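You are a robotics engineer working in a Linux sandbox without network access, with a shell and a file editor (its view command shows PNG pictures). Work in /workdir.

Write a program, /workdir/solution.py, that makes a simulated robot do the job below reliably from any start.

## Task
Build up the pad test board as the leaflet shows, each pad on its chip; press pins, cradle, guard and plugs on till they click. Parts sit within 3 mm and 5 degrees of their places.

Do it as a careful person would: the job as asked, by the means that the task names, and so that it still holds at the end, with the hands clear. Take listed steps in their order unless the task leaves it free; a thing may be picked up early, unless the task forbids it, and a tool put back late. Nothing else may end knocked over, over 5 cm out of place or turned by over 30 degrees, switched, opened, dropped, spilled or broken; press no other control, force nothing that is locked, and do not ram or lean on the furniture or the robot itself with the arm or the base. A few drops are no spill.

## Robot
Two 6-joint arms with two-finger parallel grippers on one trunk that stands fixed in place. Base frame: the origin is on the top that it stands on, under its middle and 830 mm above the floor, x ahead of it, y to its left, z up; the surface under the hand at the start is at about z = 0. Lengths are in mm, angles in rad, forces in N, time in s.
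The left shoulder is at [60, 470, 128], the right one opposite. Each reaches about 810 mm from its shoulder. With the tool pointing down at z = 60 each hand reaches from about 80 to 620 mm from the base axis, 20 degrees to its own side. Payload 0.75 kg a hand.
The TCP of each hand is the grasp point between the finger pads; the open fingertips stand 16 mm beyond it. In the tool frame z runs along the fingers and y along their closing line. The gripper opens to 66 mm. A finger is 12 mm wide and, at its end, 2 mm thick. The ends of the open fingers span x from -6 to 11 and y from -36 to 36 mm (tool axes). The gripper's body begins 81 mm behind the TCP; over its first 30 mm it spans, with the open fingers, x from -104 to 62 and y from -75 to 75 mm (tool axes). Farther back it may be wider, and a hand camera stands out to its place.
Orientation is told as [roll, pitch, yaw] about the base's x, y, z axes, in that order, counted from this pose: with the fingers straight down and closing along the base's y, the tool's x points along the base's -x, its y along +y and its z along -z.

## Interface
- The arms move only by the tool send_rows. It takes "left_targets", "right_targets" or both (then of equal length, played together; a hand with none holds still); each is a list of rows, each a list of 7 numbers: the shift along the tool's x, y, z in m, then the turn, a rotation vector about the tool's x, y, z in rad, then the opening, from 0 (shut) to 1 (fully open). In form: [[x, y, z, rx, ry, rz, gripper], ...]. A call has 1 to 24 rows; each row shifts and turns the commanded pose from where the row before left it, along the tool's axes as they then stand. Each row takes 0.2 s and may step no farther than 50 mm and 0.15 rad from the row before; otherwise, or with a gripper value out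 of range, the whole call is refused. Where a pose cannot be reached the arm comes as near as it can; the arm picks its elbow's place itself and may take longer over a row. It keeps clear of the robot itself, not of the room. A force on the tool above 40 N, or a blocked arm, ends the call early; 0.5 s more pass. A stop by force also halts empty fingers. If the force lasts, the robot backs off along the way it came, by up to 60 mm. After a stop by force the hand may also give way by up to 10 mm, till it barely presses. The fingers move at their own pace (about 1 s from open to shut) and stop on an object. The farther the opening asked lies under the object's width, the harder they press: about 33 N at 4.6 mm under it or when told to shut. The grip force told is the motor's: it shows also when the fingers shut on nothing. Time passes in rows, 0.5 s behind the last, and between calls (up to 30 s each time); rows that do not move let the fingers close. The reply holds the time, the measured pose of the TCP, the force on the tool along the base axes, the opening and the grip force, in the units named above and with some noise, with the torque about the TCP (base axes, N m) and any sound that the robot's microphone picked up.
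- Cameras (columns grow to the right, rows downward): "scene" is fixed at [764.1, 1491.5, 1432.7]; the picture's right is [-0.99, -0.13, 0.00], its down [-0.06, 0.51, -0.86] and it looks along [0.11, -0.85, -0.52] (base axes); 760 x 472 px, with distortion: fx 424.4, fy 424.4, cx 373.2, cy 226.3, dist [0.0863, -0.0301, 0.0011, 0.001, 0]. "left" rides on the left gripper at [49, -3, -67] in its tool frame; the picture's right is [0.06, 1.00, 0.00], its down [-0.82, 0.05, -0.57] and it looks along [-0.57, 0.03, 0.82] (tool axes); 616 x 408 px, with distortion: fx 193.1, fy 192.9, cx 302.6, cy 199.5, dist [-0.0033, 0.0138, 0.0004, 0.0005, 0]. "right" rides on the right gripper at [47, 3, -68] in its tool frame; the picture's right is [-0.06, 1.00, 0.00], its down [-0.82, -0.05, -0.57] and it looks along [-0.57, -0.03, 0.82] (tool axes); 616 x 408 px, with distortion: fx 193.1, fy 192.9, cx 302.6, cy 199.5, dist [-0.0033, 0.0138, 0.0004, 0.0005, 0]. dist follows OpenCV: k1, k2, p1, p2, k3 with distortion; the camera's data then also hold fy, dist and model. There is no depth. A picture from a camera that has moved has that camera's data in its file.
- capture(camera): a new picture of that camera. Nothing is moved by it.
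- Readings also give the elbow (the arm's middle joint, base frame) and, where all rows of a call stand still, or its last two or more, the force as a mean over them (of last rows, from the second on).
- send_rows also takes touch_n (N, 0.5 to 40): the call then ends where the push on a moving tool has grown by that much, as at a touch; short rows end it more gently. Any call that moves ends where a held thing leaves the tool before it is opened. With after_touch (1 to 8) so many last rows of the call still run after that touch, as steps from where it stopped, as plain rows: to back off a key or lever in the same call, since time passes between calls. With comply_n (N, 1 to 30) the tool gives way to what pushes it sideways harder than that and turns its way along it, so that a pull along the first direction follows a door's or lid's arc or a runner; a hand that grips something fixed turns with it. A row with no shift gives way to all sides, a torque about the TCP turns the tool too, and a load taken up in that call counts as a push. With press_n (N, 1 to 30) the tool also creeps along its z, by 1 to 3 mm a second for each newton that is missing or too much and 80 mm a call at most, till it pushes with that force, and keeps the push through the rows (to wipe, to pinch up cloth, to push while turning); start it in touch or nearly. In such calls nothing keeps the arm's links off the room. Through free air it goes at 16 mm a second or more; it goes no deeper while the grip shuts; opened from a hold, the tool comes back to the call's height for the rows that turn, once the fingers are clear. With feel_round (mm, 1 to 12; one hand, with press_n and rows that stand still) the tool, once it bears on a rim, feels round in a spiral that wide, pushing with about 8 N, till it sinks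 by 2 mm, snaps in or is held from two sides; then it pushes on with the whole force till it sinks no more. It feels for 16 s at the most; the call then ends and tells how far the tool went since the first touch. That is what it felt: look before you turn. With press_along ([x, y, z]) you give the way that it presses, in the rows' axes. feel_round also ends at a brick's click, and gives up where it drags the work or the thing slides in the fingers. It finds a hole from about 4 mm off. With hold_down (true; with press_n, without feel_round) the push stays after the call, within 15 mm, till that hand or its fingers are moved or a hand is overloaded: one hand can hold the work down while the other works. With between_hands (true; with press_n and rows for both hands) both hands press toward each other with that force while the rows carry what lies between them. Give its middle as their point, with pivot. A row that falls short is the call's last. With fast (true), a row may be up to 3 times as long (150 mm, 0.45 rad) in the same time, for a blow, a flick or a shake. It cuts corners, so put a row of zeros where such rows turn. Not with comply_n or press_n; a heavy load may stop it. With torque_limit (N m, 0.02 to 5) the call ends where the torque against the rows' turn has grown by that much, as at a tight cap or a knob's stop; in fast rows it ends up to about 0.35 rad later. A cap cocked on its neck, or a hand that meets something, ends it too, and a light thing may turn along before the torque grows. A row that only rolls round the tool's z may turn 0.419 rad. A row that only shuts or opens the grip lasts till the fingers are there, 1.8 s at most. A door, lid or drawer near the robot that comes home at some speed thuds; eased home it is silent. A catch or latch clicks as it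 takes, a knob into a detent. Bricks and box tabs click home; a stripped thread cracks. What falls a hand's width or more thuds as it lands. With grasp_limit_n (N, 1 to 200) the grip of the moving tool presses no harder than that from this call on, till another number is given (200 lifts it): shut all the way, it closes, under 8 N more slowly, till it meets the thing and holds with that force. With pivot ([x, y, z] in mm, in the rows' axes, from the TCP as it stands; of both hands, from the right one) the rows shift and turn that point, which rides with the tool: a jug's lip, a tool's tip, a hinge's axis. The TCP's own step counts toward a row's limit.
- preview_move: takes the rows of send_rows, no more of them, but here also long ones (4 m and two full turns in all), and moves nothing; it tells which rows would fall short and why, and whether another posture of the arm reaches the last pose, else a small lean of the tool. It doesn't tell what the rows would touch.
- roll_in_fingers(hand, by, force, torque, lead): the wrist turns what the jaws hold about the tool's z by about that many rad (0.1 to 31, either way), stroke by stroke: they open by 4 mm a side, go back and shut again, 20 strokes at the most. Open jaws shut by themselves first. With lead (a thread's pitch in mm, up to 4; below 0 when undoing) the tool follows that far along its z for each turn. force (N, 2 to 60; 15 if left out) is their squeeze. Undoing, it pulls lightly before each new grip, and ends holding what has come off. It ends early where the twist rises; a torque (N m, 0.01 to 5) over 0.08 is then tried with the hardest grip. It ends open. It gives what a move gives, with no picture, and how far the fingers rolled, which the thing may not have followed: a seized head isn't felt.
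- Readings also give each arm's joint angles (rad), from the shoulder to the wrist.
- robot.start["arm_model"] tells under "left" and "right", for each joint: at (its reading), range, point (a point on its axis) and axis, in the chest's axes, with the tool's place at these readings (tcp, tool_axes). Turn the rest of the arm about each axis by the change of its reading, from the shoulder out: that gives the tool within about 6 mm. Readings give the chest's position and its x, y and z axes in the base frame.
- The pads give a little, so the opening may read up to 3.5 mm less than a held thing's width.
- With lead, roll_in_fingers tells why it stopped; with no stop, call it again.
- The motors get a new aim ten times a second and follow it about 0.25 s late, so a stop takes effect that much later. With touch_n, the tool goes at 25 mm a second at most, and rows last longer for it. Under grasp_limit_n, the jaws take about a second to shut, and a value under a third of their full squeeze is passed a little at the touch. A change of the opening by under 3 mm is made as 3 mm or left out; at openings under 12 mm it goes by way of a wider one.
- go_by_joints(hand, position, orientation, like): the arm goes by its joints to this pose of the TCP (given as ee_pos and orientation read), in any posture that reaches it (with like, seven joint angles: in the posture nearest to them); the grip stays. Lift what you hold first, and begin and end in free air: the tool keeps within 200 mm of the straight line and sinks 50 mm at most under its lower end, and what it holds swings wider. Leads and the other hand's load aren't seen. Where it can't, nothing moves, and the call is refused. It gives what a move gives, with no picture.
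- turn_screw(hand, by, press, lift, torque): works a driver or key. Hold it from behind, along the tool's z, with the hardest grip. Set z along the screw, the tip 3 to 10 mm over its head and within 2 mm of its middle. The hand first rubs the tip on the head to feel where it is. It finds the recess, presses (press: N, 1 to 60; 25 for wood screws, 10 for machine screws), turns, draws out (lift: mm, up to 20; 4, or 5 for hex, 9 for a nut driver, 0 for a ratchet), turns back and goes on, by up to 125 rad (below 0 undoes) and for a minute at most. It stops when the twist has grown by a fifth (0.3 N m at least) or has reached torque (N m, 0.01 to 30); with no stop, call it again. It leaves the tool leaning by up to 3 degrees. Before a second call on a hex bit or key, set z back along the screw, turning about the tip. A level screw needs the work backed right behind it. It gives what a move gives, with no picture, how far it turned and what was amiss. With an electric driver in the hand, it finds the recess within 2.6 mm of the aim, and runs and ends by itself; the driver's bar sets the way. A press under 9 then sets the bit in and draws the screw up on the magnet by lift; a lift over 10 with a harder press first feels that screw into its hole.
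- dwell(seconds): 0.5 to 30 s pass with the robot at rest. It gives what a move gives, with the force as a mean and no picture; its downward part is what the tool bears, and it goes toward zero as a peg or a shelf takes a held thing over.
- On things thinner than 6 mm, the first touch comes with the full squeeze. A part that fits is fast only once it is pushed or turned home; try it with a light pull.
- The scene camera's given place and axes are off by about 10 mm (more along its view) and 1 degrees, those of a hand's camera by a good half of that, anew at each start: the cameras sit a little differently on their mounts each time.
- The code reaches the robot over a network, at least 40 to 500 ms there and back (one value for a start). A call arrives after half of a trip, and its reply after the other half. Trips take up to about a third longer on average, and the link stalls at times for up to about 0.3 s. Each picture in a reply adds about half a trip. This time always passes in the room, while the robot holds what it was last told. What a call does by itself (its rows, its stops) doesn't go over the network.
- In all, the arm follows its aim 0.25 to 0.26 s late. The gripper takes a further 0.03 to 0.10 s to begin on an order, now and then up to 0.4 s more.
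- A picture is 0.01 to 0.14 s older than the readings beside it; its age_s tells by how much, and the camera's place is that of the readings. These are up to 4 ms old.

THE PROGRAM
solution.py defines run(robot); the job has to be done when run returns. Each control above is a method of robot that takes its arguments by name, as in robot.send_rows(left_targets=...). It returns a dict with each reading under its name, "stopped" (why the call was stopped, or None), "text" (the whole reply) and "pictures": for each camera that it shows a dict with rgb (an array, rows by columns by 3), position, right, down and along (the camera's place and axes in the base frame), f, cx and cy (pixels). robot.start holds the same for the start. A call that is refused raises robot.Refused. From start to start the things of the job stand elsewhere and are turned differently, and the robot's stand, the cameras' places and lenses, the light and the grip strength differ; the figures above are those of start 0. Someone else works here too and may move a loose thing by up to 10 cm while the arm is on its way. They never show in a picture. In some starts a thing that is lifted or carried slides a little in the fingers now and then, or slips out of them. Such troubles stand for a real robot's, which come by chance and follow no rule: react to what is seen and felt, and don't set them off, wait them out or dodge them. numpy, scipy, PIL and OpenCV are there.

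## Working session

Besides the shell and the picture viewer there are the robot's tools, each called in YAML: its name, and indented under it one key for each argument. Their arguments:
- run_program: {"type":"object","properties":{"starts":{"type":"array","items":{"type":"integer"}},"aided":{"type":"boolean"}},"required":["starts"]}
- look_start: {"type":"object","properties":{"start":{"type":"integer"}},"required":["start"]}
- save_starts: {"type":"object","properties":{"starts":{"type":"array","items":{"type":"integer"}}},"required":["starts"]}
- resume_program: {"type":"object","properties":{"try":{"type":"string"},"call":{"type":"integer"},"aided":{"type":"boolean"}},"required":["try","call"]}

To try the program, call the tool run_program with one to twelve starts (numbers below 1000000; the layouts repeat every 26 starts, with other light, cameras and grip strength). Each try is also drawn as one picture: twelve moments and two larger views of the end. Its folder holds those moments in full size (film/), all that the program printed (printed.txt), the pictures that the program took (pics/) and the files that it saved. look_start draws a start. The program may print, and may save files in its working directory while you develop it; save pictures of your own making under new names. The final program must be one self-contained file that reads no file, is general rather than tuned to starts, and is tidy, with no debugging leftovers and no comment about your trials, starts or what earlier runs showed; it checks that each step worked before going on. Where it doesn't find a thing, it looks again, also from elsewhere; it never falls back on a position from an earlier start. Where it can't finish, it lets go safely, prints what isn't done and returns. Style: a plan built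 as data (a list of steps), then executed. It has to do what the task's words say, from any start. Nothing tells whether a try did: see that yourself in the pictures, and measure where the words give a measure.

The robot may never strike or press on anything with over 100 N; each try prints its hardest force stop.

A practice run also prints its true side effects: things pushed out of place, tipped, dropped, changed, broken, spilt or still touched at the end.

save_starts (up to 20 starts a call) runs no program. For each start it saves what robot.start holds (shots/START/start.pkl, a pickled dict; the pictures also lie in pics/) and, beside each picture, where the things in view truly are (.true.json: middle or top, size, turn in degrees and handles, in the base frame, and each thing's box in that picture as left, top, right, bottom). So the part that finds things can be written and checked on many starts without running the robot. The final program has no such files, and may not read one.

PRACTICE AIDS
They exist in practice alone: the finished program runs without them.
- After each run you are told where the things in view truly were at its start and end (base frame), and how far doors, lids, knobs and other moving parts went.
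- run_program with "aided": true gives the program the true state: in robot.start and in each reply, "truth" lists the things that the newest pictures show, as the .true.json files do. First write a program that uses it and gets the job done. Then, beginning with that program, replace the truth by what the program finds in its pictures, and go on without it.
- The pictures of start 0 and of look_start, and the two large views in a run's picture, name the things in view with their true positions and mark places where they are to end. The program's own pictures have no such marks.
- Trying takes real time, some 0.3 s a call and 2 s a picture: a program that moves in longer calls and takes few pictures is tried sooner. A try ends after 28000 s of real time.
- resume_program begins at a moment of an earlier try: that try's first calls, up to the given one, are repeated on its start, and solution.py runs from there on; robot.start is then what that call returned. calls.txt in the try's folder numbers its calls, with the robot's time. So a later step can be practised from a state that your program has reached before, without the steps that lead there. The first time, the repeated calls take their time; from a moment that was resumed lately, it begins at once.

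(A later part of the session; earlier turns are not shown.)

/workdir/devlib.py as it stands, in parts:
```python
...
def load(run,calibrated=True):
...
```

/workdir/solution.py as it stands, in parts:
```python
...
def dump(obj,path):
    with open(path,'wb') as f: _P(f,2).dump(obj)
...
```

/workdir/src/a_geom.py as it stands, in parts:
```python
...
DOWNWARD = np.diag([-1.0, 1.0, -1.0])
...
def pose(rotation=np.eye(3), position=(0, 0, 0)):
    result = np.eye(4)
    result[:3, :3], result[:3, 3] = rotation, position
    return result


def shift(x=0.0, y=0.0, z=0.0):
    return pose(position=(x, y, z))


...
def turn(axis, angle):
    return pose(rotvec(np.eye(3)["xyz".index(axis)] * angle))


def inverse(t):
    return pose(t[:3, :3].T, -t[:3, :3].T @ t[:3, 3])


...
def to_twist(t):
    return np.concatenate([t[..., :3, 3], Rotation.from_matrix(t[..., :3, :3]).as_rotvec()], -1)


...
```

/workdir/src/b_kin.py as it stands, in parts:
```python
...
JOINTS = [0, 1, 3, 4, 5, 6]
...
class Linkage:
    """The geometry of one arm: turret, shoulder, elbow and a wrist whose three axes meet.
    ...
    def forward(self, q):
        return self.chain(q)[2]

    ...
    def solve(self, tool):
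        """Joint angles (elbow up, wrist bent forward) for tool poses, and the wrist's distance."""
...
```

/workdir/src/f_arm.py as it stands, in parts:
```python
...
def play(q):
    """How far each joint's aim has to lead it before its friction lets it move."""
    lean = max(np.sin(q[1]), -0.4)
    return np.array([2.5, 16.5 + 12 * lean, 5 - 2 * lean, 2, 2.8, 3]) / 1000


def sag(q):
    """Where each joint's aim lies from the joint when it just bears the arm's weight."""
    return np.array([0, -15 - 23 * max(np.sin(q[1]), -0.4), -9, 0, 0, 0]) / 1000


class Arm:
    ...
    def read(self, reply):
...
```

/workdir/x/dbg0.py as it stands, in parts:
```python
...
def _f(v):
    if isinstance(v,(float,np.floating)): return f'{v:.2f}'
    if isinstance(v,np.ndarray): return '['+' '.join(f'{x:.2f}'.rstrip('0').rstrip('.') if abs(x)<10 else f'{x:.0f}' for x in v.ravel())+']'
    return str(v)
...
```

```bash
cd /workdir; cut -c1-170 runs/030_start10/printed.txt | head -50; cut -c1-190 runs/030_start10/trace.txt | head -70
```

```text
== [3] lay the blue pad on its chip call 325 t=0
  #325 move blue pad right 0.92 True 36
  #333 approach blue pad [0.86]
  #333   truth blue pad [237 -130 20] err [-5.89 1.66 0.85] tilt 1 
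  #346 at -4.58 [2.06 1.96 4.09] 25.42
  #347 shut 23.40
  #355 held 0.74 65 [1.46 -0.1 -0.45 -1.42 -2.28 0.88]
  #355 board 0.67 890 [0.76 -0.91 0.51 0.02 -0.12 0.07]
  #358 over True [0.8 -0.36 0.58]
  #360 held 0.88 62 [-1.34 -0.39 0.91 -0.56 0.31 -0.01]
  #360 board 0.70 420 [-0.11 0.36 -0.22 0.19 -0.03 -0.25]
  #369 over False [0.47 1.23 5.09]
  #379 in 0 7.16 [0.44 1.18 7.16]
  #389 board 0.76 1305 [-0.1 -0.41 -0.17 -0.08 -0.05 0.31]
  #389 mounted 0.79 248 [1.22 2.35 0.7 -1.5 -3.56 -0.96]
lay the blue pad on its chip: the blue pad doesn't sit right
  #391 move blue pad right 2.45 True 36
  #398 approach blue pad [0.78]
  #398   truth blue pad [414 48 29] err [-5.66 2.57 -0.05] tilt 2 
  #407 at 0.06 [0.15 -0.27 -0.13] 25.48
  #408 shut 25.70
  #416 held 0.81 78 [0.55 0.02 0.39 0.09 -9.15 -0.09]
  #416 board 0.67 726 [-0.15 0.06 0.37 -0.48 0.05 -0.29]
  #425 over False [-0.41 -0.32 1.65]
  #427 held 0.78 76 [-1.11 0.29 -0.78 -0.34 7.62 0.1]
  #427 board 0.70 439 [0.24 -0.09 -0.3 0.47 -0.08 0.08]
  #433 over True [0.23 -0.16 0.39]
  #443 in 0 1.99 [1.2 0.24 1.99]
  #453 board 0.80 1407 [-0.14 0.07 -0.16 -0.02 0.08 0.12]
  #453 mounted 0.90 298 [4.77 -1.76 1.12 -0.35 -1.97 0.1]
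lay the blue pad on its chip: the blue pad doesn't sit right
  #454 move blue pad right 1.43 True 36
  #461 approach blue pad [0.9]
  #461   truth blue pad [420 48 29] err [-6.17 3.08 0.43] tilt 1 
  #470 at -3.23 [1.65 0.04 2.79] 25.67
  #471 shut 25.70
  #472 STOPPED right stopped in row 6 (right hand): the force on the tool passed its limit at 40 N (the readings are from after the stop); the commanded pose is  [-1.5 -3
  #479 held 0.52 70 [-1.63 0.1 -2.89 0.43 6.11 -0.38]
  #479 board 0.78 963 [-0.88 4.14 0.21 0.09 -0.04 -1.15]
  #482 over True [0.87 -0.13 0.82]
  #484 held 0.69 70 [-1.33 0.4 -0.34 0.37 6.98 -0.43]
  #484 board 0.68 447 [0.11 0.58 0.32 -0.27 0.12 -0.35]
  #493 over False [0.98 1.7 3.74]
  #505 in 0 2.77 [1.5 2.72 2.77]
  #515 board 0.80 1340 [-0.13 -0.29 -0.26 0.01 -0.03 0.31]
  #515 mounted 0.82 297 [4.85 0.05 1.27 -1.12 -0.86 -0.72]
lay the blue pad on its chip: the blue pad doesn't sit right
  #516 move blue pad right 1.10 True 36
  #523 approach blue pad [0.8]
  #523   truth blue pad [417 45 29] err [-5.12 2.79 0.08] tilt 2 
#335 settle [-0.78 -0.25 -18] [-0.04 0.03 -0.29]
#335    step [2.44 26 0 0 -9.09 -14] [2.5 17 3.18 1.4 -1.96 -2.1]
#336 settle [1.14 -0.44 -7.69] [0.51 -0.36 -0.85]
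#336    step [-3.11 16 -4.43 0 0 -14] [0.43 20 -0.89 -2 1.28 -2.95]
#337 settle [2.3 0.87 -0.97] [1.09 -0.95 -1.33]
#337    step [-3.18 6.66 -6.73 0 0 -12] [-2.5 17 -4.46 -2 0.14 -3]
#338 settle [-0.3 0.08 1.84] [1.11 -0.89 -1.84]
#338    step [-1.18 0 -5.98 -0 12 -4.45] [-2.25 13 -1.24 0.33 -1.25 -2.7]
#339 settle [-0.23 0.87 0.58] [1.01 -1.12 -2.52]
#339    step [1.98 0 -1.94 0 0 7.33] [-0.4 9.17 -4.43 -0.3 2.8 3]
#340 settle [-1.26 -0.39 -0.62] [0.77 -1.07 -2.38]
#340    step [5.82 -0 0 -9.63 0 13] [2.5 6.71 -2.47 -2 1.46 3]
#342 lower [0.71 1.7 3.36] 2.38 [-1.02 0.82 2.09] [2.3 0.9 2.7] [0 -0 7.23 0 -11 0] [-0.48 0.05 6.54 -0.39 -3.68 -3.63]
#343 lower [0.92 0.74 2.53] 3.85 [-1.26 0.72 2.02] [3.5 2.5 2.5] [0 0 6.88 -1.8 -4.81 0] [-0.53 2.9 6.96 -1.09 2.23 -7.31]
#344 lower [-0.1 -0.69 1.33] 4.77 [-1.42 0.78 2.03] [4.2 4.4 2.6] [1.81 -0 6.92 0 -8.1 0] [1.13 5.59 4.82 -1.74 -1.02 -6.59]
#345 lower [-0.44 0.48 0.79] 5.54 [-1.33 0.47 2.36] [1.6 0.3 2.9] [2.58 0 3.3 0 -10 0] [-1.22 5.47 7.13 -0.99 -4.02 -4.22]
#346 lower [-1.26 -1.48 -4.58] 0 [-2.13 0.85 2.32] [-4.3 -4.7 3.3] [0 2.51 -0 0 -1.28 0] [-2.91 -3.72 4.64 2.87 0.68 -8.47]
#355 settle [-0.71 0.14 -12] [-0.81 2.82 -0.51]
#355    step [-9.56 -0 25 38 -33 -11] [-1.75 -23 1.69 2 -2.21 -2.1]
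#356 settle [-0.27 -0.09 -5.18] [-2.4 1.48 -0.16]
#356    step [0 0 13 -0 -17 3.25] [-1.12 -16 2.52 -2 0.28 3]
#357 settle [-0.73 0.17 -2.69] [-2.64 1.66 -0.19]
#357    step [1.1 -0 8.35 0 -9.96 3.56] [0.29 -11 3.62 -2 -2.8 3]
#358 settle [-0.8 0.36 -0.58] [-2.81 1.8 -0.05]
#360 settle [-0.51 1.32 -5.61] [-2.41 2.24 -0.28]
#360    step [0 -0 16 7.17 -27 4.28] [2.5 -6.58 1.99 0.16 0.37 3]
#361 settle [-1.01 -0.71 -5.83] [-3.18 2.32 0.2]
#361    step [0.65 0 13 0 -12 0] [1.43 -4.17 3.62 2 -2.8 -0.68]
#362 settle [-1.26 -1.1 -5.84] [-3.84 2.69 0.19]
#362    step [0 52 -110 0 142 0] [2.5 3.75 0.02 -0.89 2.8 1.35]
#363 settle [0.34 0.09 -5.51] [-0.64 0.28 -0.03]
#363    step [0 8.41 -4.08 -1.47 0 0] [2.05 18 -2.49 -2 1.96 3]
#364 settle [0.26 0.1 -5.41] [-0.55 0.21 0.02]
#364    step [0 8.22 -3.9 0 0 -3.8] [1.46 25 -3.57 -2 -2.43 0.99]
#365 settle [-0.09 -0.68 -5.12] [-0.39 0.15 -0.26]
#365    step [0 5.73 0 -2.03 0 4.19] [1.17 25 3.56 -2 -2.8 -1.14]
#366 settle [-0.21 -0.76 -5.11] [-0.32 0.23 -0.22]
#366    step [0 -0 12 -1.6 -12 4.58] [0.14 25 3.56 -1.22 -2.59 3]
#367 settle [-0.45 -1.18 -5.2] [-0.5 0.25 0.26]
#367    step [-0.49 0 12 0 -9.33 -5.01] [-0.61 18 3.56 -1.18 -2.8 -2.79]
#368 settle [-0.57 -1.31 -5.1] [-0.63 0.28 0.25]
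#368    step [-0.45 -0 11 0 -7.91 -5.12] [-2.5 13 3.56 -2 -2.8 -3]
#370 lower [0.43 1.16 7.18] 1.12 [1.1 -0.81 0.16] [6.2 11 19] [-0.53 0 4.86 0 0 0] [-0.31 4.28 -4.23 -0.9 9.84 2.48]
#371 lower [0.36 1.18 7.18] 2.14 [1.24 -0.92 0.15] [6.3 12 19] [-0.53 0 4.66 0 0 2.98] [-0.48 8.96 -8.88 -0.76 16 5.07]
#372 lower [0.37 1.17 7.17] 3.14 [1.23 -0.92 0.04] [7.2 10 20] [-0.63 -0 4.6 0 0 2.9] [-0.9 11 -7.93 0.37 17 2.11]
#373 lower [0.37 1.17 7.17] 4.15 [1.23 -0.92 0.04] [5.7 10 19] [-0.6 0 4.59 0 0 0] [-0.9 13 -6.99 0.29 17 -0.83]
#374 lower [0.4 1.18 7.27] 5.21 [1.32 -0.99 0.03] [-5.6 -7.8 12] [-0.6 0 4.59 0 0 0] [-0.94 17 -9.09 0.32 21 -0.98]
#375 lower [0.42 1.19 7.17] 6.20 [1.42 -1.06 0.02] [3.9 7.1 23] [0 -0 6.89 0 -9.46 0] [-0.35 20 -9.35 0.35 17 -1.15]
#376 lower [0.39 1.19 7.18] 7.26 [1.33 -0.99 0.14] [-10 -15 15] [0 -0 6.91 0 -9.5 0] [-0.05 21 -4.91 -1.07 13 1.79]
#377 lower [0.39 1.19 7.18] 8.31 [1.33 -0.99 0.14] [-0.6 -1.4 20] [0 0 6.9 0 -9.46 0] [-0.07 23 -3.96 -1.16 14 1.75]
#378 lower [0.44 1.11 7.17] 9.36 [1.51 -1.12 0.13] [5.4 9.3 23] [0 0 6.9 0 -9.46 0] [-0.02 28 -9.94 -1.09 22 1.61]
#379 lower [0.44 1.18 7.16] 10.40 [1.36 -1.14 0.09] [-9.2 -13 16] [0 -0 6.92 0 -9.55 0] [-0.87 29 -5.06 1.73 18 -0.96]
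#400 settle [2.1 0.36 -14] [-0.05 -0.4 -0.23]
#400    step [0 20 -12 -9.7 0 8.36] [-2.42 17 -2.55 -2 1.96 3]
#401 settle [0.42 1.02 -2.52] [0.93 -0.62 0.23]
#401    step [0 4.65 0 -0 -7.85 2.84] [-1.74 19 -1.61 -0.73 -2.8 0.04]
#402 settle [0.11 0.75 3.27] [1.08 -0.92 0.56]
#402    step [0 0 -11 2.99 12 -10] [-0.84 18 2.84 -0.7 -2.8 -0.33]
#403 settle [-0.57 -1.62 -1.65] [0.97 -0.85 0.01]
#403    step [-0.68 0 5.57 0 0 0] [-0.44 9.7 3.58 -1.28 -0.71 0.62]
#404 settle [-1.17 -1.33 -1.55] [0.96 -0.85 0.01]
#404    step [0 0 3.48 0 4.01 8.8] [-1.96 6.35 3.58 -1.55 -0.41 1.94]
#405 settle [-0.84 0.85 -0.84] [1.29 -1.33 0.82]
#405    step [0 0 3.55 6.69 -6.5 -20] [-0.48 4.67 3.58 0.71 -2.8 -2.32]
#407 lower [0.09 -0.32 0.06] 0 [-1.14 1.1 -0.09] [5.7 9.1 2.3] [0 0 7.75 -5.06 -12 5] [0.11 -1.13 -0.97 1.29 0.67 -4.44]
#416 settle [0.23 0.05 -11] [-7.15 5.22 -0.27]
#416    step [0 125 -254 3.63 283 0] [-2.5 17 -2.53 2 1.96 -2.87]
#417 settle [3.95 5.66 -2.47] [0.55 -0.2 0.03]
#417    step [0 26 -39 0 0 0] [-1.46 18 -2.42 2 1.96 -1.7]
#418 settle [-0.02 -0.18 1.65] [0.09 0.04 0.06]
```

```bash
cd /workdir; ls -la runs/027*/ runs/028*/ | grep -v "^total" | awk '{print $5,$9}' | tr '\n' ' '; cat x/j1.py | head -40; cat x/j2.py | head -40
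```

```text
  4096 . 4096 .. 11440 calls.txt 4096 film 1271645 film.png 61925 hyst.pkl 3888 printed.txt 107886 solution.py 118388 state_2.pkl 113159 state_end.pkl     4096 . 4096 .. 10540 calls.txt 4096 film 1215830 film.png 69952 hyst.pkl 2142 printed.txt 107822 solution.py 118388 state_2.pkl 112995 state_end.pkl 

import pickle
def run(robot):
    st=robot.start; h='left'; K=Linkage(st['arm_model'][h],st['chest position']); log=[]
    print(K.limits)
    def rd(r): return pose(Rotation.from_euler('xyz',r[h+'_orientation']).as_matrix()@DOWNWARD,r[h+'_ee_pos'])
    qc=K.solve(rd(st))[0]
    def go(q,n=1,pad=0):
        nonlocal qc
        P=[K.forward(qc+(q-qc)*k/n) for k in range(n+1)]; qc=q
        rows=[[*(t[:3]/1000),*t[3:],1] for t in (to_twist(inverse(a)@b) for a,b in zip(P,P[1:]))]+[[0,0,0,0,0,0,1]]*pad
        r=robot.send_rows(**{h+'_targets':[[float(v) for v in x] for x in rows]})
        return r
    def rec(tag,r): log.append((tag,qc.copy(),K.solve(rd(r))[0],r['time'],r[h+'_ft_force'],r[h+'_joint angles'],r[h+'_wrist_torque']))
    go(K.solve(pose(DOWNWARD,(300,60,150)))[0],6)
    for j,(s,n) in enumerate([(2,8),(4,14),(3,9),(2,8),(2,8),(2,8)]):
        for sg,m in((1,n),(-1,n),(1,n)):
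            for k in range(m):
                rec(('s',j),go(qc+np.eye(6)[j]*sg*s/1000))
                if k==m-1:
                    for d in(.5,.5,2): rec(('d',j),robot.dwell(seconds=d))
    pickle.dump(log,open('log.pkl','wb'))


import pickle
PLAY=np.array([2.5,15,4,2.5,3,3.5])/1000
def run(robot):
    st=robot.start; h='left'; K=Linkage(st['arm_model'][h],st['chest position']); log=[]
    def rd(r): return K.solve(pose(Rotation.from_euler('xyz',r[h+'_orientation']).as_matrix()@DOWNWARD,r[h+'_ee_pos']))[0]
    q=rd(st); qc=q+np.array([0,-.012,-.008,0,0,0]); e=np.zeros(6)
    def go(step,n=1,pad=0,tag=None):
        nonlocal qc,q,e
        P=[K.forward(qc+step*k/n) for k in range(n+1)]; qc=qc+step
        rows=[[*(t[:3]/1000),*t[3:],1] for t in (to_twist(inverse(a)@b) for a,b in zip(P,P[1:]))]+[[0,0,0,0,0,0,1]]*pad
        r=robot.send_rows(**{h+'_targets':[[float(v) for v in x] for x in rows]})
        q1=rd(r); e=np.clip(e+step-(q1-q),-PLAY,PLAY)
        big=np.abs(q1-q)>.05; e[big]=(np.sign(q1-q)*PLAY*.7)[big]
        q=q1; log.append((tag,qc.copy(),q.copy(),r['time'],r[h+'_ft_force']))
    rng=np.random.default_rng(0)
    def toward(T,mode,n=1,tag=None):
        d=K.solve(T)[0]-q
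        if mode>=1:
            now=K.forward(q); err=to_twist(inverse(now)@T)
            if norm(err[3:])<1.2*DEG:
                J=K.levers(q,now[:3,3])[0][:3].T; d=np.r_[np.linalg.solve(J,T[:3,3]-now[:3,3]),0,0,0]
        step=np.where(np.abs(d)>np.array([.5,1.5,.7,1.5,1.5,3])/1000,d*(.8 if mode==2 else 1)+np.sign(d)*PLAY-e,-e*.5 if mode==2 else 0)
        go(step,n,1,tag)
    for i in range(24):
        while True:
            T=flat(rng.uniform(150,380),rng.uniform(0,400),rng.uniform(130,170),rng.uniform(-2,1))@pose(DOWNWARD)@turn('y',rng.choice([0,0,.7,-.7]))
            q1,dist=K.solve(T)
            if 250<dist<580 and .4<q1[4]<2 and abs(q1[5])<2.6 and abs(q1[3])<1.3 and T[0,3]-200*T[0,2]<380: break
        mode=i%3
        go(q1-q+np.sign(q1-q)*PLAY*.7-e,int(np.abs(q1-q).max()/.06)//2*1+12 if np.abs(q1-q).max()<1.3 else 23,1,('big',i,mode,T)) if np.abs(q1-q).max()<1.5 else [go((q1-q)/k,23,0,('pre',i,mode,T)) for k in(3,2,1)]
        for k in range(8): toward(T,mode,1,('s',i,mode,T))
        for k in range(1,7):
            T2=shift(0,0,-4*k)@T; toward(T2,mode,2,('d',i,mode,T2))
    pickle.dump((log,st['arm_model'],st['chest position']),open('log.pkl','wb'))
```

```bash
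cd /workdir; cat > x/j3.py <<'E'

import pickle
def run(robot):
    st=robot.start; h='left'; K=Linkage(st['arm_model'][h],st['chest position']); log=[]
    def rd(r): return pose(Rotation.from_euler('xyz',r[h+'_orientation']).as_matrix()@DOWNWARD,r[h+'_ee_pos'])
    qc=K.solve(rd(st))[0]+sag(K.solve(rd(st))[0])
    def go(q,n=1,pad=1):
        nonlocal qc
        P=[K.forward(qc+(q-qc)*k/n) for k in range(n+1)]; qc=q
        rows=[[*(t[:3]/1000),*t[3:],1] for t in (to_twist(inverse(a)@b) for a,b in zip(P,P[1:]))]+[[0,0,0,0,0,0,1]]*pad
        return robot.send_rows(**{h+'_targets':[[float(v) for v in x] for x in rows]})
    def rec(tag,r): log.append((tag,qc.copy(),rd(r),r['time'],r[h+'_ft_force'],r[h+'_joint angles'],r[h+'_wrist_torque']))
    rng=np.random.default_rng(0)
    for p,T in enumerate([pose(DOWNWARD,(330,60,330)),pose(DOWNWARD,(450,100,170)),shift(330,200,170)@turn('z',-.6)@pose(DOWNWARD)@turn('y',-.6)]):
        q=K.solve(T)[0]; go(q,20)
        if p==0: continue
        for sg,m in((1,30),(-1,45),(1,15)):
            for k in range(m): rec((p,'ramp'),go(qc+sg*np.array([.4,1.8,.6,.5,.5,.5])/1000))
        way=np.ones(6)
        for k in range(110):
            turnback=rng.random(6)<.3; way[turnback]*=-1
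            step=way*(np.abs(rng.normal(size=6))*rng.choice([1.5,4,10])/1000+turnback*1.6*play(q))*(rng.random(6)<.8)
            rec((p,'step'),go(qc+step))
            if k%2: rec((p,'dwell'),robot.dwell(seconds=.5 if k%10>1 else 3))
    pickle.dump((log,K.__dict__),open('log.pkl','wb')); print('.'*2100)
E
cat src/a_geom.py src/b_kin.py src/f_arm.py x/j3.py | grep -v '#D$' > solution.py
```

```text
(no output)
```

run_program:
  starts: [10]
  aided: true

```text
start 10: the program ran to its end; ended at 669 s after 513 calls; force stops 2, the hardest at 40 N; side effects: none; picture: runs/031_start10/film.png
truly, at the start (base frame, mm): pad test board middle [400.0, 74.0, 22.0], turned 143.0 degrees; gap pad middle [243.0, -132.0, 19.0], turned 46.0 degrees; gap pad middle [288.0, -85.0, 18.0], turned 46.0 degrees; gap pad middle [198.0, -179.0, 20.0], turned 46.0 degrees; heat sink middle [187.0, -79.0, 23.0], turned 46.0 degrees; cooling fan middle [678.0, 358.0, 17.0], turned 171.0 degrees; cooling fan middle [436.0, 260.0, 18.0], turned 134.0 degrees; push pin middle [149.0, -214.0, 8.0], turned -168.0 degrees; push pin middle [8.0, -118.0, 6.0], turned 159.0 degrees; fan cradle middle [529.0, 151.0, 20.0], turned -86.0 degrees; fan guard middle [664.0, 232.0, 15.0], turned 132.0 degrees; sensor plug middle [470.0, 221.0, 14.0], turned -126.0 degrees; sensor plug middle [587.0, 444.0, 14.0], turned -84.0 degrees; sensor plug middle [627.0, 388.0, 14.0], turned 177.0 degrees; heat sink board middle [196.0, -87.0, 13.0], turned 46.0 degrees; test board leaflet middle [158.0, 253.0, 133.0], turned 39.0 degrees
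truly, at the end (base frame, mm): pad test board middle [400.0, 74.0, 22.0], turned 143.0 degrees; gap pad middle [243.0, -132.0, 19.0], turned 46.0 degrees; gap pad middle [288.0, -85.0, 18.0], turned 46.0 degrees; gap pad middle [198.0, -179.0, 20.0], turned 46.0 degrees; heat sink middle [187.0, -79.0, 23.0], turned 46.0 degrees; cooling fan middle [679.0, 358.0, 17.0], turned 171.0 degrees; cooling fan middle [437.0, 259.0, 18.0], turned 134.0 degrees; push pin middle [149.0, -214.0, 8.0], turned -168.0 degrees; push pin middle [8.0, -118.0, 6.0], turned 159.0 degrees; fan cradle middle [530.0, 150.0, 20.0], turned -85.0 degrees; fan guard middle [665.0, 232.0, 15.0], turned 132.0 degrees; sensor plug middle [471.0, 220.0, 15.0], turned -126.0 degrees; sensor plug middle [588.0, 444.0, 14.0], turned -81.0 degrees; sensor plug middle [627.0, 388.0, 15.0], turned 177.0 degrees; test board leaflet middle [173.0, 244.0, 133.0], turned 38.0 degrees; heat sink board middle [196.0, -87.0, 13.0], turned 46.0 degrees
..........................................................................................................................................................................................................................................................................................................................................................................................................................................................................................................................................................................................................................................................................................................................................................................................................................................................................................................................................................................................................................................................................................................................................................................................................................................................................................................................................................................................................................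..........................................................................................................................................................................................................................................................................................................................................................................................................................................................................................................................................................................................................................................................................................................................................................
```

```bash
cd /workdir; cat > t.py <<'E'
from devlib import *
from devlib import _f
log,kd=pickle.load(open('runs/031_start10/log.pkl','rb')); K=Linkage.__new__(Linkage); K.__dict__=kd
def plot(series,W=1500,H=170):
    im=np.full((H*len(series),W,3),255,np.uint8)
    for i,S in enumerate(series):
        lo=min(s.min() for s in S); hi=max(s.max() for s in S)
        for s,c in zip(S,[(0,0,255),(255,0,0),(0,150,0)]):
            P=np.c_[np.linspace(5,W-5,len(s)),H*i+H-5-(s-lo)/(hi-lo+1e-9)*(H-10)].astype(np.int32)
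            cv2.polylines(im,[P],False,c,1,cv2.LINE_AA)
            for p in P: cv2.circle(im,tuple(p.tolist()),2,c,-1)
        cv2.putText(im,f'{lo:.1f}..{hi:.1f}',(5,H*i+15),0,.5,(0,0,0))
    return im
ims=[]
for p in(1,2):
    L=[l for l in log if l[0]==(p,'ramp')]
    A=np.array([l[1] for l in L])*1e3; Q=np.array([K.solve(l[2])[0] for l in L])*1e3; J=np.array([l[5] for l in L])[:,JOINTS]*1e3
    print(Q[0],(A-Q)[0])
    ims.append(plot([[A[:,j]-A[:,j].mean(),Q[:,j]-Q[:,j].mean(),J[:,j]-J[:,j].mean()] for j in range(6)],750))
cv2.imwrite('v/a.png',np.hstack(ims))
E
python t.py
```

```text
[ 761.8   729.97  673.48    2.5  1757.99  767.15] [-2.31 -7.24 -8.78 -2.   -0.93 -7.56]
[ 857.13 -284.85 2154.53 -224.05  665.29  377.18] [  5.22  53.64 -13.68 -14.87  -0.36  30.94]
```

View /workdir/v/a.png

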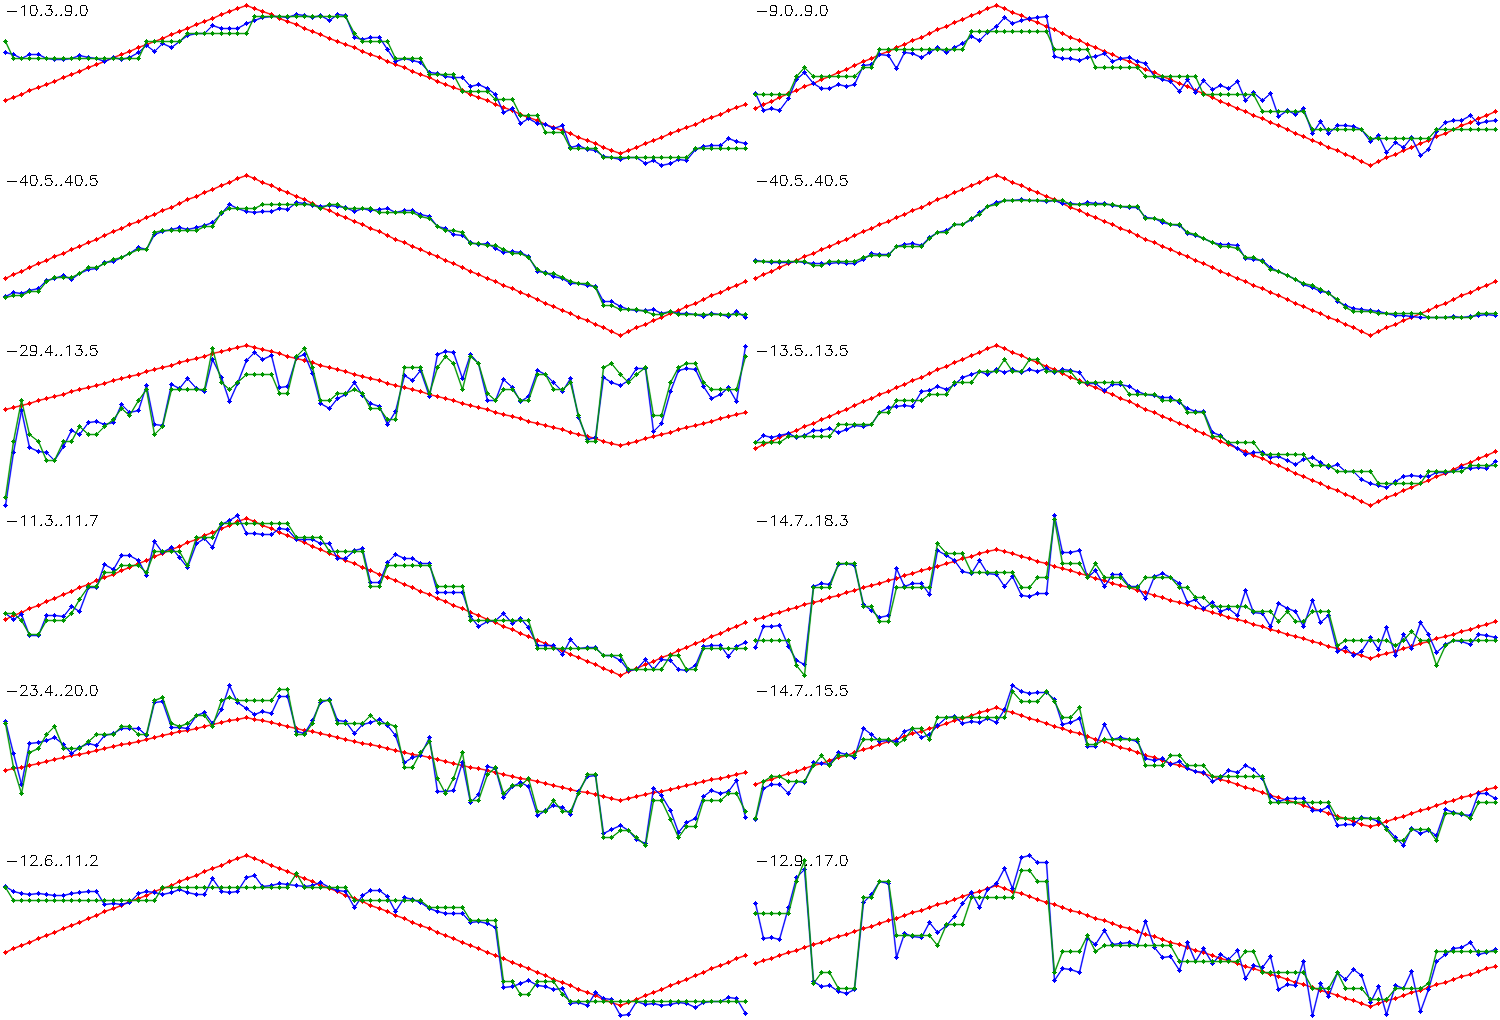

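```bash
cd /workdir; cat >> t.py <<'E'
ims=[]
for p in(1,2):
    L=[l for l in log if l[0]==(p,'ramp')]
    A=np.array([l[1] for l in L]); Q=np.array([K.solve(l[2])[0] for l in L])
    Qs=ndimage.gaussian_filter1d(Q,3,axis=0,mode='nearest')
    E=np.array([np.r_[l[2][:3,3]-K.forward(q)[:3,3],1e3*to_twist(l[2]@inverse(K.forward(q)))[3:]] for l,q in zip(L,Qs)])
    print('cart noise',E[3:].std(0),'joint',1e3*(Q-Qs)[3:].std(0)); print(np.corrcoef((Q-Qs)[3:].T))
    ims.append(plot([[E[:,j]] for j in range(6)],750))
    D=np.array([np.r_[b[3]-a[3],b[2][:3,3]-a[2][:3,3],1e3*(np.array(b[5])-a[5])[JOINTS]] for a,b in zip(log,log[1:]) if b[0]==(p,'dwell')])
    print('dwell',np.sqrt((D[D[:,0]<2]**2).mean(0)),np.sqrt((D[D[:,0]>2]**2).mean(0)))
cv2.imwrite('v/a.png',np.hstack(ims))
E
python t.py
```

```text
[ 761.8   729.97  673.48    2.5  1757.99  767.15] [-2.31 -7.24 -8.78 -2.   -0.93 -7.56]
[ 857.13 -284.85 2154.53 -224.05  665.29  377.18] [  5.22  53.64 -13.68 -14.87  -0.36  30.94]
cart noise [0.28 0.21 1.1  1.34 1.84 0.87] joint [0.47 1.5  4.31 1.21 3.59 1.02]
[[ 1.   -0.11  0.02 -0.5   0.05  0.57]
 [-0.11  1.   -0.52  0.47  0.53 -0.02]
 [ 0.02 -0.52  1.   -0.3  -0.94 -0.05]
 [-0.5   0.47 -0.3   1.    0.34 -0.32]
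 [ 0.05  0.53 -0.94  0.34  1.    0.11]
 [ 0.57 -0.02 -0.05 -0.32  0.11  1.  ]]
dwell [1.24 0.2  0.2  0.57 0.77 1.56 2.11 0.34 1.53 0.45] [3.75 0.22 0.42 0.91 0.95 1.81 1.81 0.85 1.54 0.6 ]
cart noise [0.26 0.21 0.48 1.35 1.74 2.  ] joint [0.81 1.06 0.58 3.05 1.4  4.15]
[[ 1.    0.19 -0.05 -0.76  0.19  0.83]
 [ 0.19  1.   -0.1  -0.04  0.21  0.12]
 [-0.05 -0.1   1.    0.03 -0.25 -0.06]
 [-0.76 -0.04  0.03  1.    0.09 -0.93]
 [ 0.19  0.21 -0.25  0.09  1.    0.05]
 [ 0.83  0.12 -0.06 -0.93  0.05  1.  ]]
dwell [1.22 0.15 0.22 0.35 0.69 0.98 0.85 1.3  0.9  1.32] [3.74 0.34 0.52 1.02 1.31 1.28 2.15 1.54 1.09 0.3 ]
```

View /workdir/v/a.png

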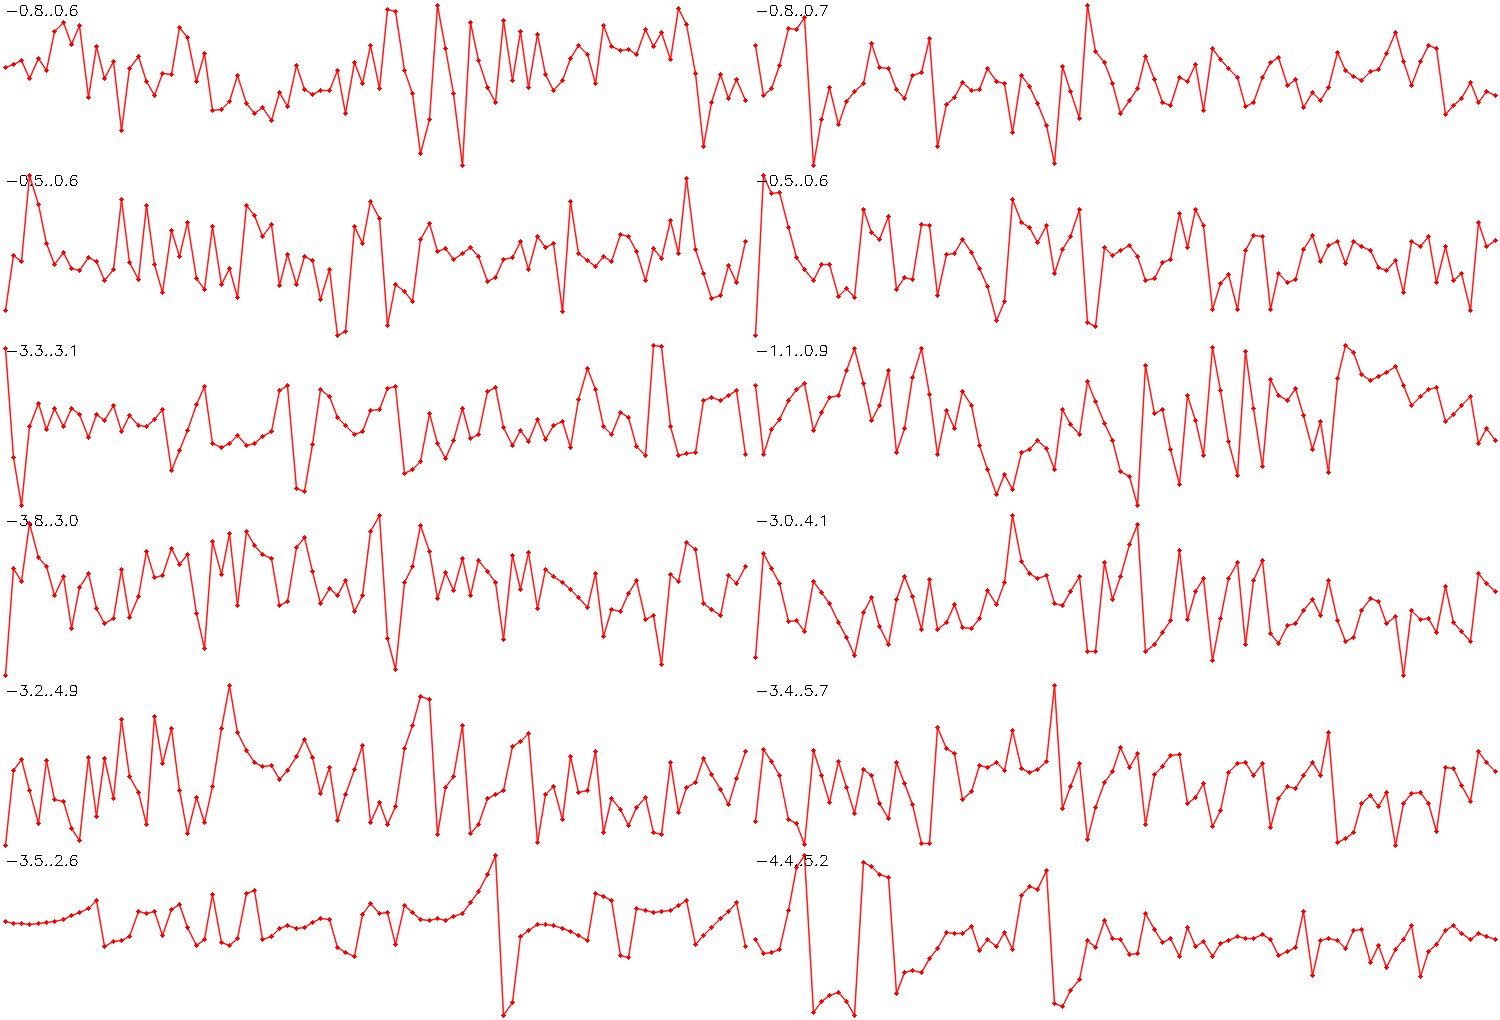

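```bash
cd /workdir; python - <<'E'
s=open('x/j3.py').read()
s=s[:s.index("    rng=np.random")]+'''
    T=pose(DOWNWARD,(450,100,170)); go(K.solve(T)[0],12,4)
    def S(rows,**k): return robot.send_rows(left_targets=rows,**k)
    Z=[0,0,0,0,0,0,1]
    for k in range(20): rec('zero2',S([Z,Z]))
    for k in range(20): rec('dwell',robot.dwell(seconds=.5))
    for k in range(20): rec('zero1',S([Z]))
    for k in range(20): rec('zero6',S([Z]*6))
    for k in range(20): rec('tiny',S([[0,0,1e-6,0,0,0,1]]))
    for k in range(20): rec('tiny0',S([[0,0,1e-6,0,0,0,1],Z]))
    for k in range(20): rec('tiny000',S([[0,0,1e-6,0,0,0,1],Z,Z,Z]))
    for k in range(20): rec('0.1',S([[0,1e-4*(-1)**k,0,0,0,0,1],Z]))
    for k in range(20): rec('turn',S([[0,0,0,0,0,1e-3*(-1)**k,1],Z]))
    for k in range(20): rec('touch',S([[0,1e-4*(-1)**k,0,0,0,0,1],Z],touch_n=30))
    for k in range(20): rec('comply',S([[0,1e-4*(-1)**k,0,0,0,0,1],Z],comply_n=25))
    r=robot.dwell(seconds=.5); P,O=r['left_ee_pos'],r['left_orientation']
    for k in range(14): r=robot.go_by_joints(hand='left',position=P,orientation=O); rec('joints',r)
    print(r['text'][:400])
    for k in range(14): rec('joints2',robot.go_by_joints(hand='left',position=[P[0]+k*.5,P[1],P[2]],orientation=O))
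    pickle.dump((log,K.__dict__),open('log.pkl','wb')); print('.'*2100)
'''
open('x/j4.py','w').write(s)
E
cat src/a_geom.py src/b_kin.py src/f_arm.py x/j4.py | grep -v '#D$' > solution.py
```

```text
(no output)
```

run_program:
  starts: [0]
  aided: true

```text
start 0: the program ran to its end; ended at 256 s after 250 calls; force stops 0; side effects: none; picture: runs/032_start0/film.png
truly, at the start (base frame, mm): pad test board middle [446.0, -15.0, 22.0], turned 18.0 degrees; gap pad middle [619.0, -188.0, 19.0], turned 135.0 degrees; gap pad middle [573.0, -142.0, 18.0], turned 135.0 degrees; gap pad middle [665.0, -233.0, 20.0], turned 135.0 degrees; heat sink middle [564.0, -242.0, 23.0], turned 135.0 degrees; cooling fan middle [269.0, 30.0, 18.0], turned 14.0 degrees; cooling fan middle [45.0, 150.0, 18.0], turned 79.0 degrees; push pin middle [702.0, -262.0, 14.0], turned -96.0 degrees; push pin middle [488.0, -246.0, 14.0], turned -108.0 degrees; push pin middle [427.0, -240.0, 14.0], turned -119.0 degrees; fan cradle middle [276.0, 121.0, 20.0], turned 139.0 degrees; fan guard middle [165.0, 245.0, 16.0], turned 159.0 degrees; sensor plug middle [346.0, 126.0, 14.0], turned -121.0 degrees; test board leaflet middle [199.0, -270.0, 133.0], turned 146.0 degrees; fan board middle [190.0, 122.0, 13.0], turned 139.0 degrees; heat sink board middle [573.0, -233.0, 13.0], turned 135.0 degrees
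truly, at the end (base frame, mm): pad test board middle [446.0, -15.0, 22.0], turned 18.0 degrees; gap pad middle [619.0, -188.0, 19.0], turned 135.0 degrees; gap pad middle [573.0, -142.0, 18.0], turned 135.0 degrees; gap pad middle [665.0, -233.0, 20.0], turned 135.0 degrees; heat sink middle [564.0, -242.0, 23.0], turned 135.0 degrees; cooling fan middle [269.0, 30.0, 18.0], turned 14.0 degrees; cooling fan middle [45.0, 150.0, 18.0], turned 79.0 degrees; push pin middle [702.0, -262.0, 14.0], turned -96.0 degrees; push pin middle [488.0, -246.0, 14.0], turned -108.0 degrees; push pin middle [427.0, -240.0, 14.0], turned -119.0 degrees; fan cradle middle [276.0, 121.0, 20.0], turned 139.0 degrees; fan guard middle [165.0, 245.0, 16.0], turned 159.0 degrees; sensor plug middle [346.0, 126.0, 14.0], turned -121.0 degrees; test board leaflet middle [199.0, -270.0, 133.0], turned 146.0 degrees; fan board middle [190.0, 122.0, 13.0], turned 139.0 degrees; heat sink board middle [573.0, -233.0, 13.0], turned 135.0 degrees
me: 244.5
left_ee_pos: [448.2, 101.1, 144.5]
left_orientation: [0.037, 0.038, -0.003]
left_ft_force: [-3.8, 2.3, 1.7]
left_wrist_torque: [0.11, 0.1, -0.03]
left_opening: 66.0
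left_gripper_force: 0.1
left_joint angles: [0.759, 0.754, 0.0, 0.689, 0.0, 1.752, 0.756]
left_elbow: [240.1, 298.9, 306.1]
right_ee_pos: [326.5, -136.6, 246.3]
right_orientation: [-0.005, 0.005, 0.0]
right_ft_force: [0.0, -
....................................................................................................................................................................................................................................................................................................................................................................................................................................................................................................................................................................................................................................................................................................................................................................................................................................................................................................................................................................................................................................................................................................................................................................................................................................................................................................................................................................................................................................................................................................................................................................................................................................................................................................................................................................................................................................................................................................................................................................................................................................................................................................................................................................................
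```

```bash
cd /workdir; head -c 500 runs/032_start0/printed.txt; cat > t2.py <<'E'
from devlib import *
from devlib import _f
log,kd=pickle.load(open('runs/032_start0/log.pkl','rb')); K=Linkage.__new__(Linkage); K.__dict__=kd
for tag in dict.fromkeys(l[0] for l in log):
    L=[l for l in log if l[0]==tag]; P=np.array([l[2][:3,3] for l in L]); J=np.array([l[5] for l in L])[:,JOINTS]*1e3
    print(f'{tag:8}',_f(np.diff([l[3] for l in L]).mean()),P.mean(0),np.diff(P[2:],axis=0).std(0)/1.41,np.diff(J[2:],axis=0).std(0)/1.41, np.std([l[4] for l in L],0))
    if tag in('zero2','dwell','joints','joints2'): print('   z',_f(P[:,2]-P[0,2]),'\n   x',_f(P[:,0]-P[0,0]))
E
python t2.py
```

```text
time: 244.5
left_ee_pos: [448.2, 101.1, 144.5]
left_orientation: [0.037, 0.038, -0.003]
left_ft_force: [-3.8, 2.3, 1.7]
left_wrist_torque: [0.11, 0.1, -0.03]
left_opening: 66.0
left_gripper_force: 0.1
left_joint angles: [0.759, 0.754, 0.0, 0.689, 0.0, 1.752, 0.756]
left_elbow: [240.1, 298.9, 306.1]
right_ee_pos: [326.5, -136.6, 246.3]
right_orientation: [-0.005, 0.005, 0.0]
right_ft_force: [0.0, -
...................................................................................................zero2    0.97 [449.23  98.88 158.42] [0.06 0.03 0.03] [0.   0.47 0.54 0.   0.33 0.  ] [3.74 3.29 2.02]
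   z [0 0 0 0 0 0 -0.1 -0.1 -0.2 -0.2 -0.3 -0.4 -0.5 -0.6 -0.6 -0.7 -0.8 -0.9 -1 -1.1] 
   x [0 0.2 0.3 0.4 0.7 0.7 0.8 0.9 0.9 1 1 1.1 1.1 1.3 1.3 1.3 1.4 1.4 1.4 1.4]
dwell    1.05 [449.78  99.02 156.49] [0.06 0.03 0.06] [0.   0.46 0.33 0.   0.   0.33] [3.21 3.29 1.82]
   z [0 -0.1 -0.2 -0.4 -0.5 -0.7 -0.8 -0.9 -1 -1.1 -1.2 -1.2 -1.1 -1.2 -1.3 -1.4 -1.5 -1.6 -1.9 -2.1] 
   x [0 0 0 0 0 0.1 0.1 0.1 0.1 0.1 0.1 0.1 0.4 0.4 0.4 0.4 0.4 0.4 0.3 0.3]
zero1    0.76 [449.59  99.16 154.44] [0.02 0.02 0.04] [0.   0.   0.33 0.   0.33 0.  ] [1.25 1.28 0.87]
zero6    1.76 [449.53  99.23 153.37] [0.02 0.02 0.03] [0. 0. 0. 0. 0. 0.] [0.47 0.37 0.37]
tiny     0.76 [449.6   99.3  153.06] [0.   0.   0.02] [0. 0. 0. 0. 0. 0.] [0.44 0.61 0.52]
tiny0    0.96 [449.6   99.3  152.93] [0.   0.   0.02] [0. 0. 0. 0. 0. 0.] [0.54 0.53 0.49]
tiny000  1.36 [449.6   99.3  152.81] [0. 0. 0.] [0. 0. 0. 0. 0. 0.] [0.46 0.36 0.4 ]
0.1      0.96 [449.57 100.25 150.59] [0.13 0.14 0.65] [0.33 0.17 2.32 0.   1.39 0.17] [7.99 7.38 4.26]
turn     0.96 [449.59 100.78 150.78] [0.13 0.11 0.71] [0.49 0.49 2.44 0.   1.73 0.  ] [7.18 6.82 4.12]
touch    0.96 [449.77 100.79 150.74] [0.1  0.08 0.18] [0.   0.33 0.91 0.   0.7  0.  ] [7.27 6.74 3.78]
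comply   0.96 [449.08 100.69 150.26] [0.04 0.04 0.04] [0. 0. 0. 0. 0. 0.] [1.08 1.34 0.6 ]
joints   0.76 [448.41 101.01 145.84] [0.03 0.06 0.04] [0.   0.41 0.44 0.   0.41 0.  ] [1.67 1.33 1.09]
   z [0 -0.3 -0.6 -0.8 -1.1 -1.2 -1.4 -1.6 -1.7 -1.9 -2.1 -2.4 -2.6 -2.8] 
   x [0 0 0.1 0.1 0.1 0 0 -0.1 -0.2 -0.2 -0.2 -0.3 -0.3 -0.3]
joints2  0.79 [450.31 100.61 143.53] [0.33 0.17 0.14] [0.55 2.01 3.89 0.   1.9  0.63] [5.85 5.5  3.07]
   z [0 -0.2 -1.2 -1.2 -1.2 -0.7 -0.6 -0.8 -0.8 -0.9 -1.1 -1.1 -1.3 -1.1] 
   x [0 0 0.2 0.3 0.3 1.4 1.5 2.7 2.9 3 3.8 3.9 4.2 5.4]
```

```bash
cd /workdir; python - <<'E'
s=open('x/j3.py').read()
s=s[:s.index("    rng=np.random")]+'''
    T=pose(DOWNWARD,(450,100,220)); go(K.solve(T)[0],12,4)
    def S(rows,**k): return robot.send_rows(left_targets=rows,**k)
    Z=[0,0,0,0,0,0,1]
    for v in(1e-5,3e-5,6e-5):
        for k in range(12): rec(f'a{v}',S([[0,v*(-1)**k,0,0,0,0,1],Z]))
    row=[1e-4,4e-4,8e-4,0,0,0,1]
    for k in range(22): rec('plain',S([row,Z]))
    for k in range(22): rec('touch',S([row,Z],touch_n=40))
    for k in range(22): rec('comply',S([row,Z],comply_n=30))
    for k in range(22): rec('torque',S([row,Z],torque_limit=5))
    for k in range(22): rec('plain4',S([[v/4 for v in row[:6]]+[1]]*4+[Z]))
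    for k in range(22): rec('plain+tiny',S([row,[1e-6,0,0,0,0,0,1]]))
    r=robot.dwell(seconds=.5); P,O=np.array(r['left_ee_pos']),r['left_orientation']
    for k in range(26): r=robot.go_by_joints(hand='left',position=(P+k*np.array([-.1,-.4,-.8])).tolist(),orientation=O); rec('joints',r)
    pickle.dump((log,K.__dict__),open('log.pkl','wb')); print('.'*2100)
'''
open('x/j4.py','w').write(s)
E
cat src/a_geom.py src/b_kin.py src/f_arm.py x/j4.py | grep -v '#D$' > solution.py
```

```text
(no output)
```

run_program:
  starts: [0]

```text
start 0: the program ran to its end; ended at 200 s after 196 calls; force stops 0; side effects: none; picture: runs/033_start0/film.png
truly, at the start (base frame, mm): pad test board middle [446.0, -15.0, 22.0], turned 18.0 degrees; gap pad middle [619.0, -188.0, 19.0], turned 135.0 degrees; gap pad middle [573.0, -142.0, 18.0], turned 135.0 degrees; gap pad middle [665.0, -233.0, 20.0], turned 135.0 degrees; heat sink middle [564.0, -242.0, 23.0], turned 135.0 degrees; cooling fan middle [269.0, 30.0, 18.0], turned 14.0 degrees; cooling fan middle [45.0, 150.0, 18.0], turned 79.0 degrees; push pin middle [702.0, -262.0, 14.0], turned -96.0 degrees; push pin middle [488.0, -246.0, 14.0], turned -108.0 degrees; push pin middle [427.0, -240.0, 14.0], turned -119.0 degrees; fan cradle middle [276.0, 121.0, 20.0], turned 139.0 degrees; fan guard middle [165.0, 245.0, 16.0], turned 159.0 degrees; sensor plug middle [346.0, 126.0, 14.0], turned -121.0 degrees; test board leaflet middle [199.0, -270.0, 133.0], turned 146.0 degrees; fan board middle [190.0, 122.0, 13.0], turned 139.0 degrees; heat sink board middle [573.0, -233.0, 13.0], turned 135.0 degrees
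truly, at the end (base frame, mm): pad test board middle [446.0, -15.0, 22.0], turned 18.0 degrees; gap pad middle [619.0, -188.0, 19.0], turned 135.0 degrees; gap pad middle [573.0, -142.0, 18.0], turned 135.0 degrees; gap pad middle [665.0, -233.0, 20.0], turned 135.0 degrees; heat sink middle [564.0, -242.0, 23.0], turned 135.0 degrees; cooling fan middle [269.0, 30.0, 18.0], turned 14.0 degrees; cooling fan middle [45.0, 150.0, 18.0], turned 79.0 degrees; push pin middle [702.0, -262.0, 14.0], turned -96.0 degrees; push pin middle [488.0, -246.0, 14.0], turned -108.0 degrees; push pin middle [427.0, -240.0, 14.0], turned -119.0 degrees; fan cradle middle [276.0, 121.0, 20.0], turned 139.0 degrees; fan guard middle [165.0, 245.0, 16.0], turned 159.0 degrees; sensor plug middle [346.0, 126.0, 14.0], turned -121.0 degrees; test board leaflet middle [199.0, -270.0, 133.0], turned 146.0 degrees; fan board middle [190.0, 122.0, 13.0], turned 139.0 degrees; seventh island drawer middle [635.0, 27.0, -171.0], slid to 0.0 (shut 0.0, open 360.0)
truly, parts that move: seventh island drawer slides from 0 (shut) to 360 (open) mm: 0 at the start, 0 to 0 on the way, 0 at the end
..........................................................................................................................................................................................................................................................................................................................................................................................................................................................................................................................................................................................................................................................................................................................................................................................................................................................................................................................................................................................................................................................................................................................................................................................................................................................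..........................................................................................................................................................................................................................................................................................................................................................................................................................................................................................................................................................................................................................................................................................................................................................................................................................................................................................................................
```

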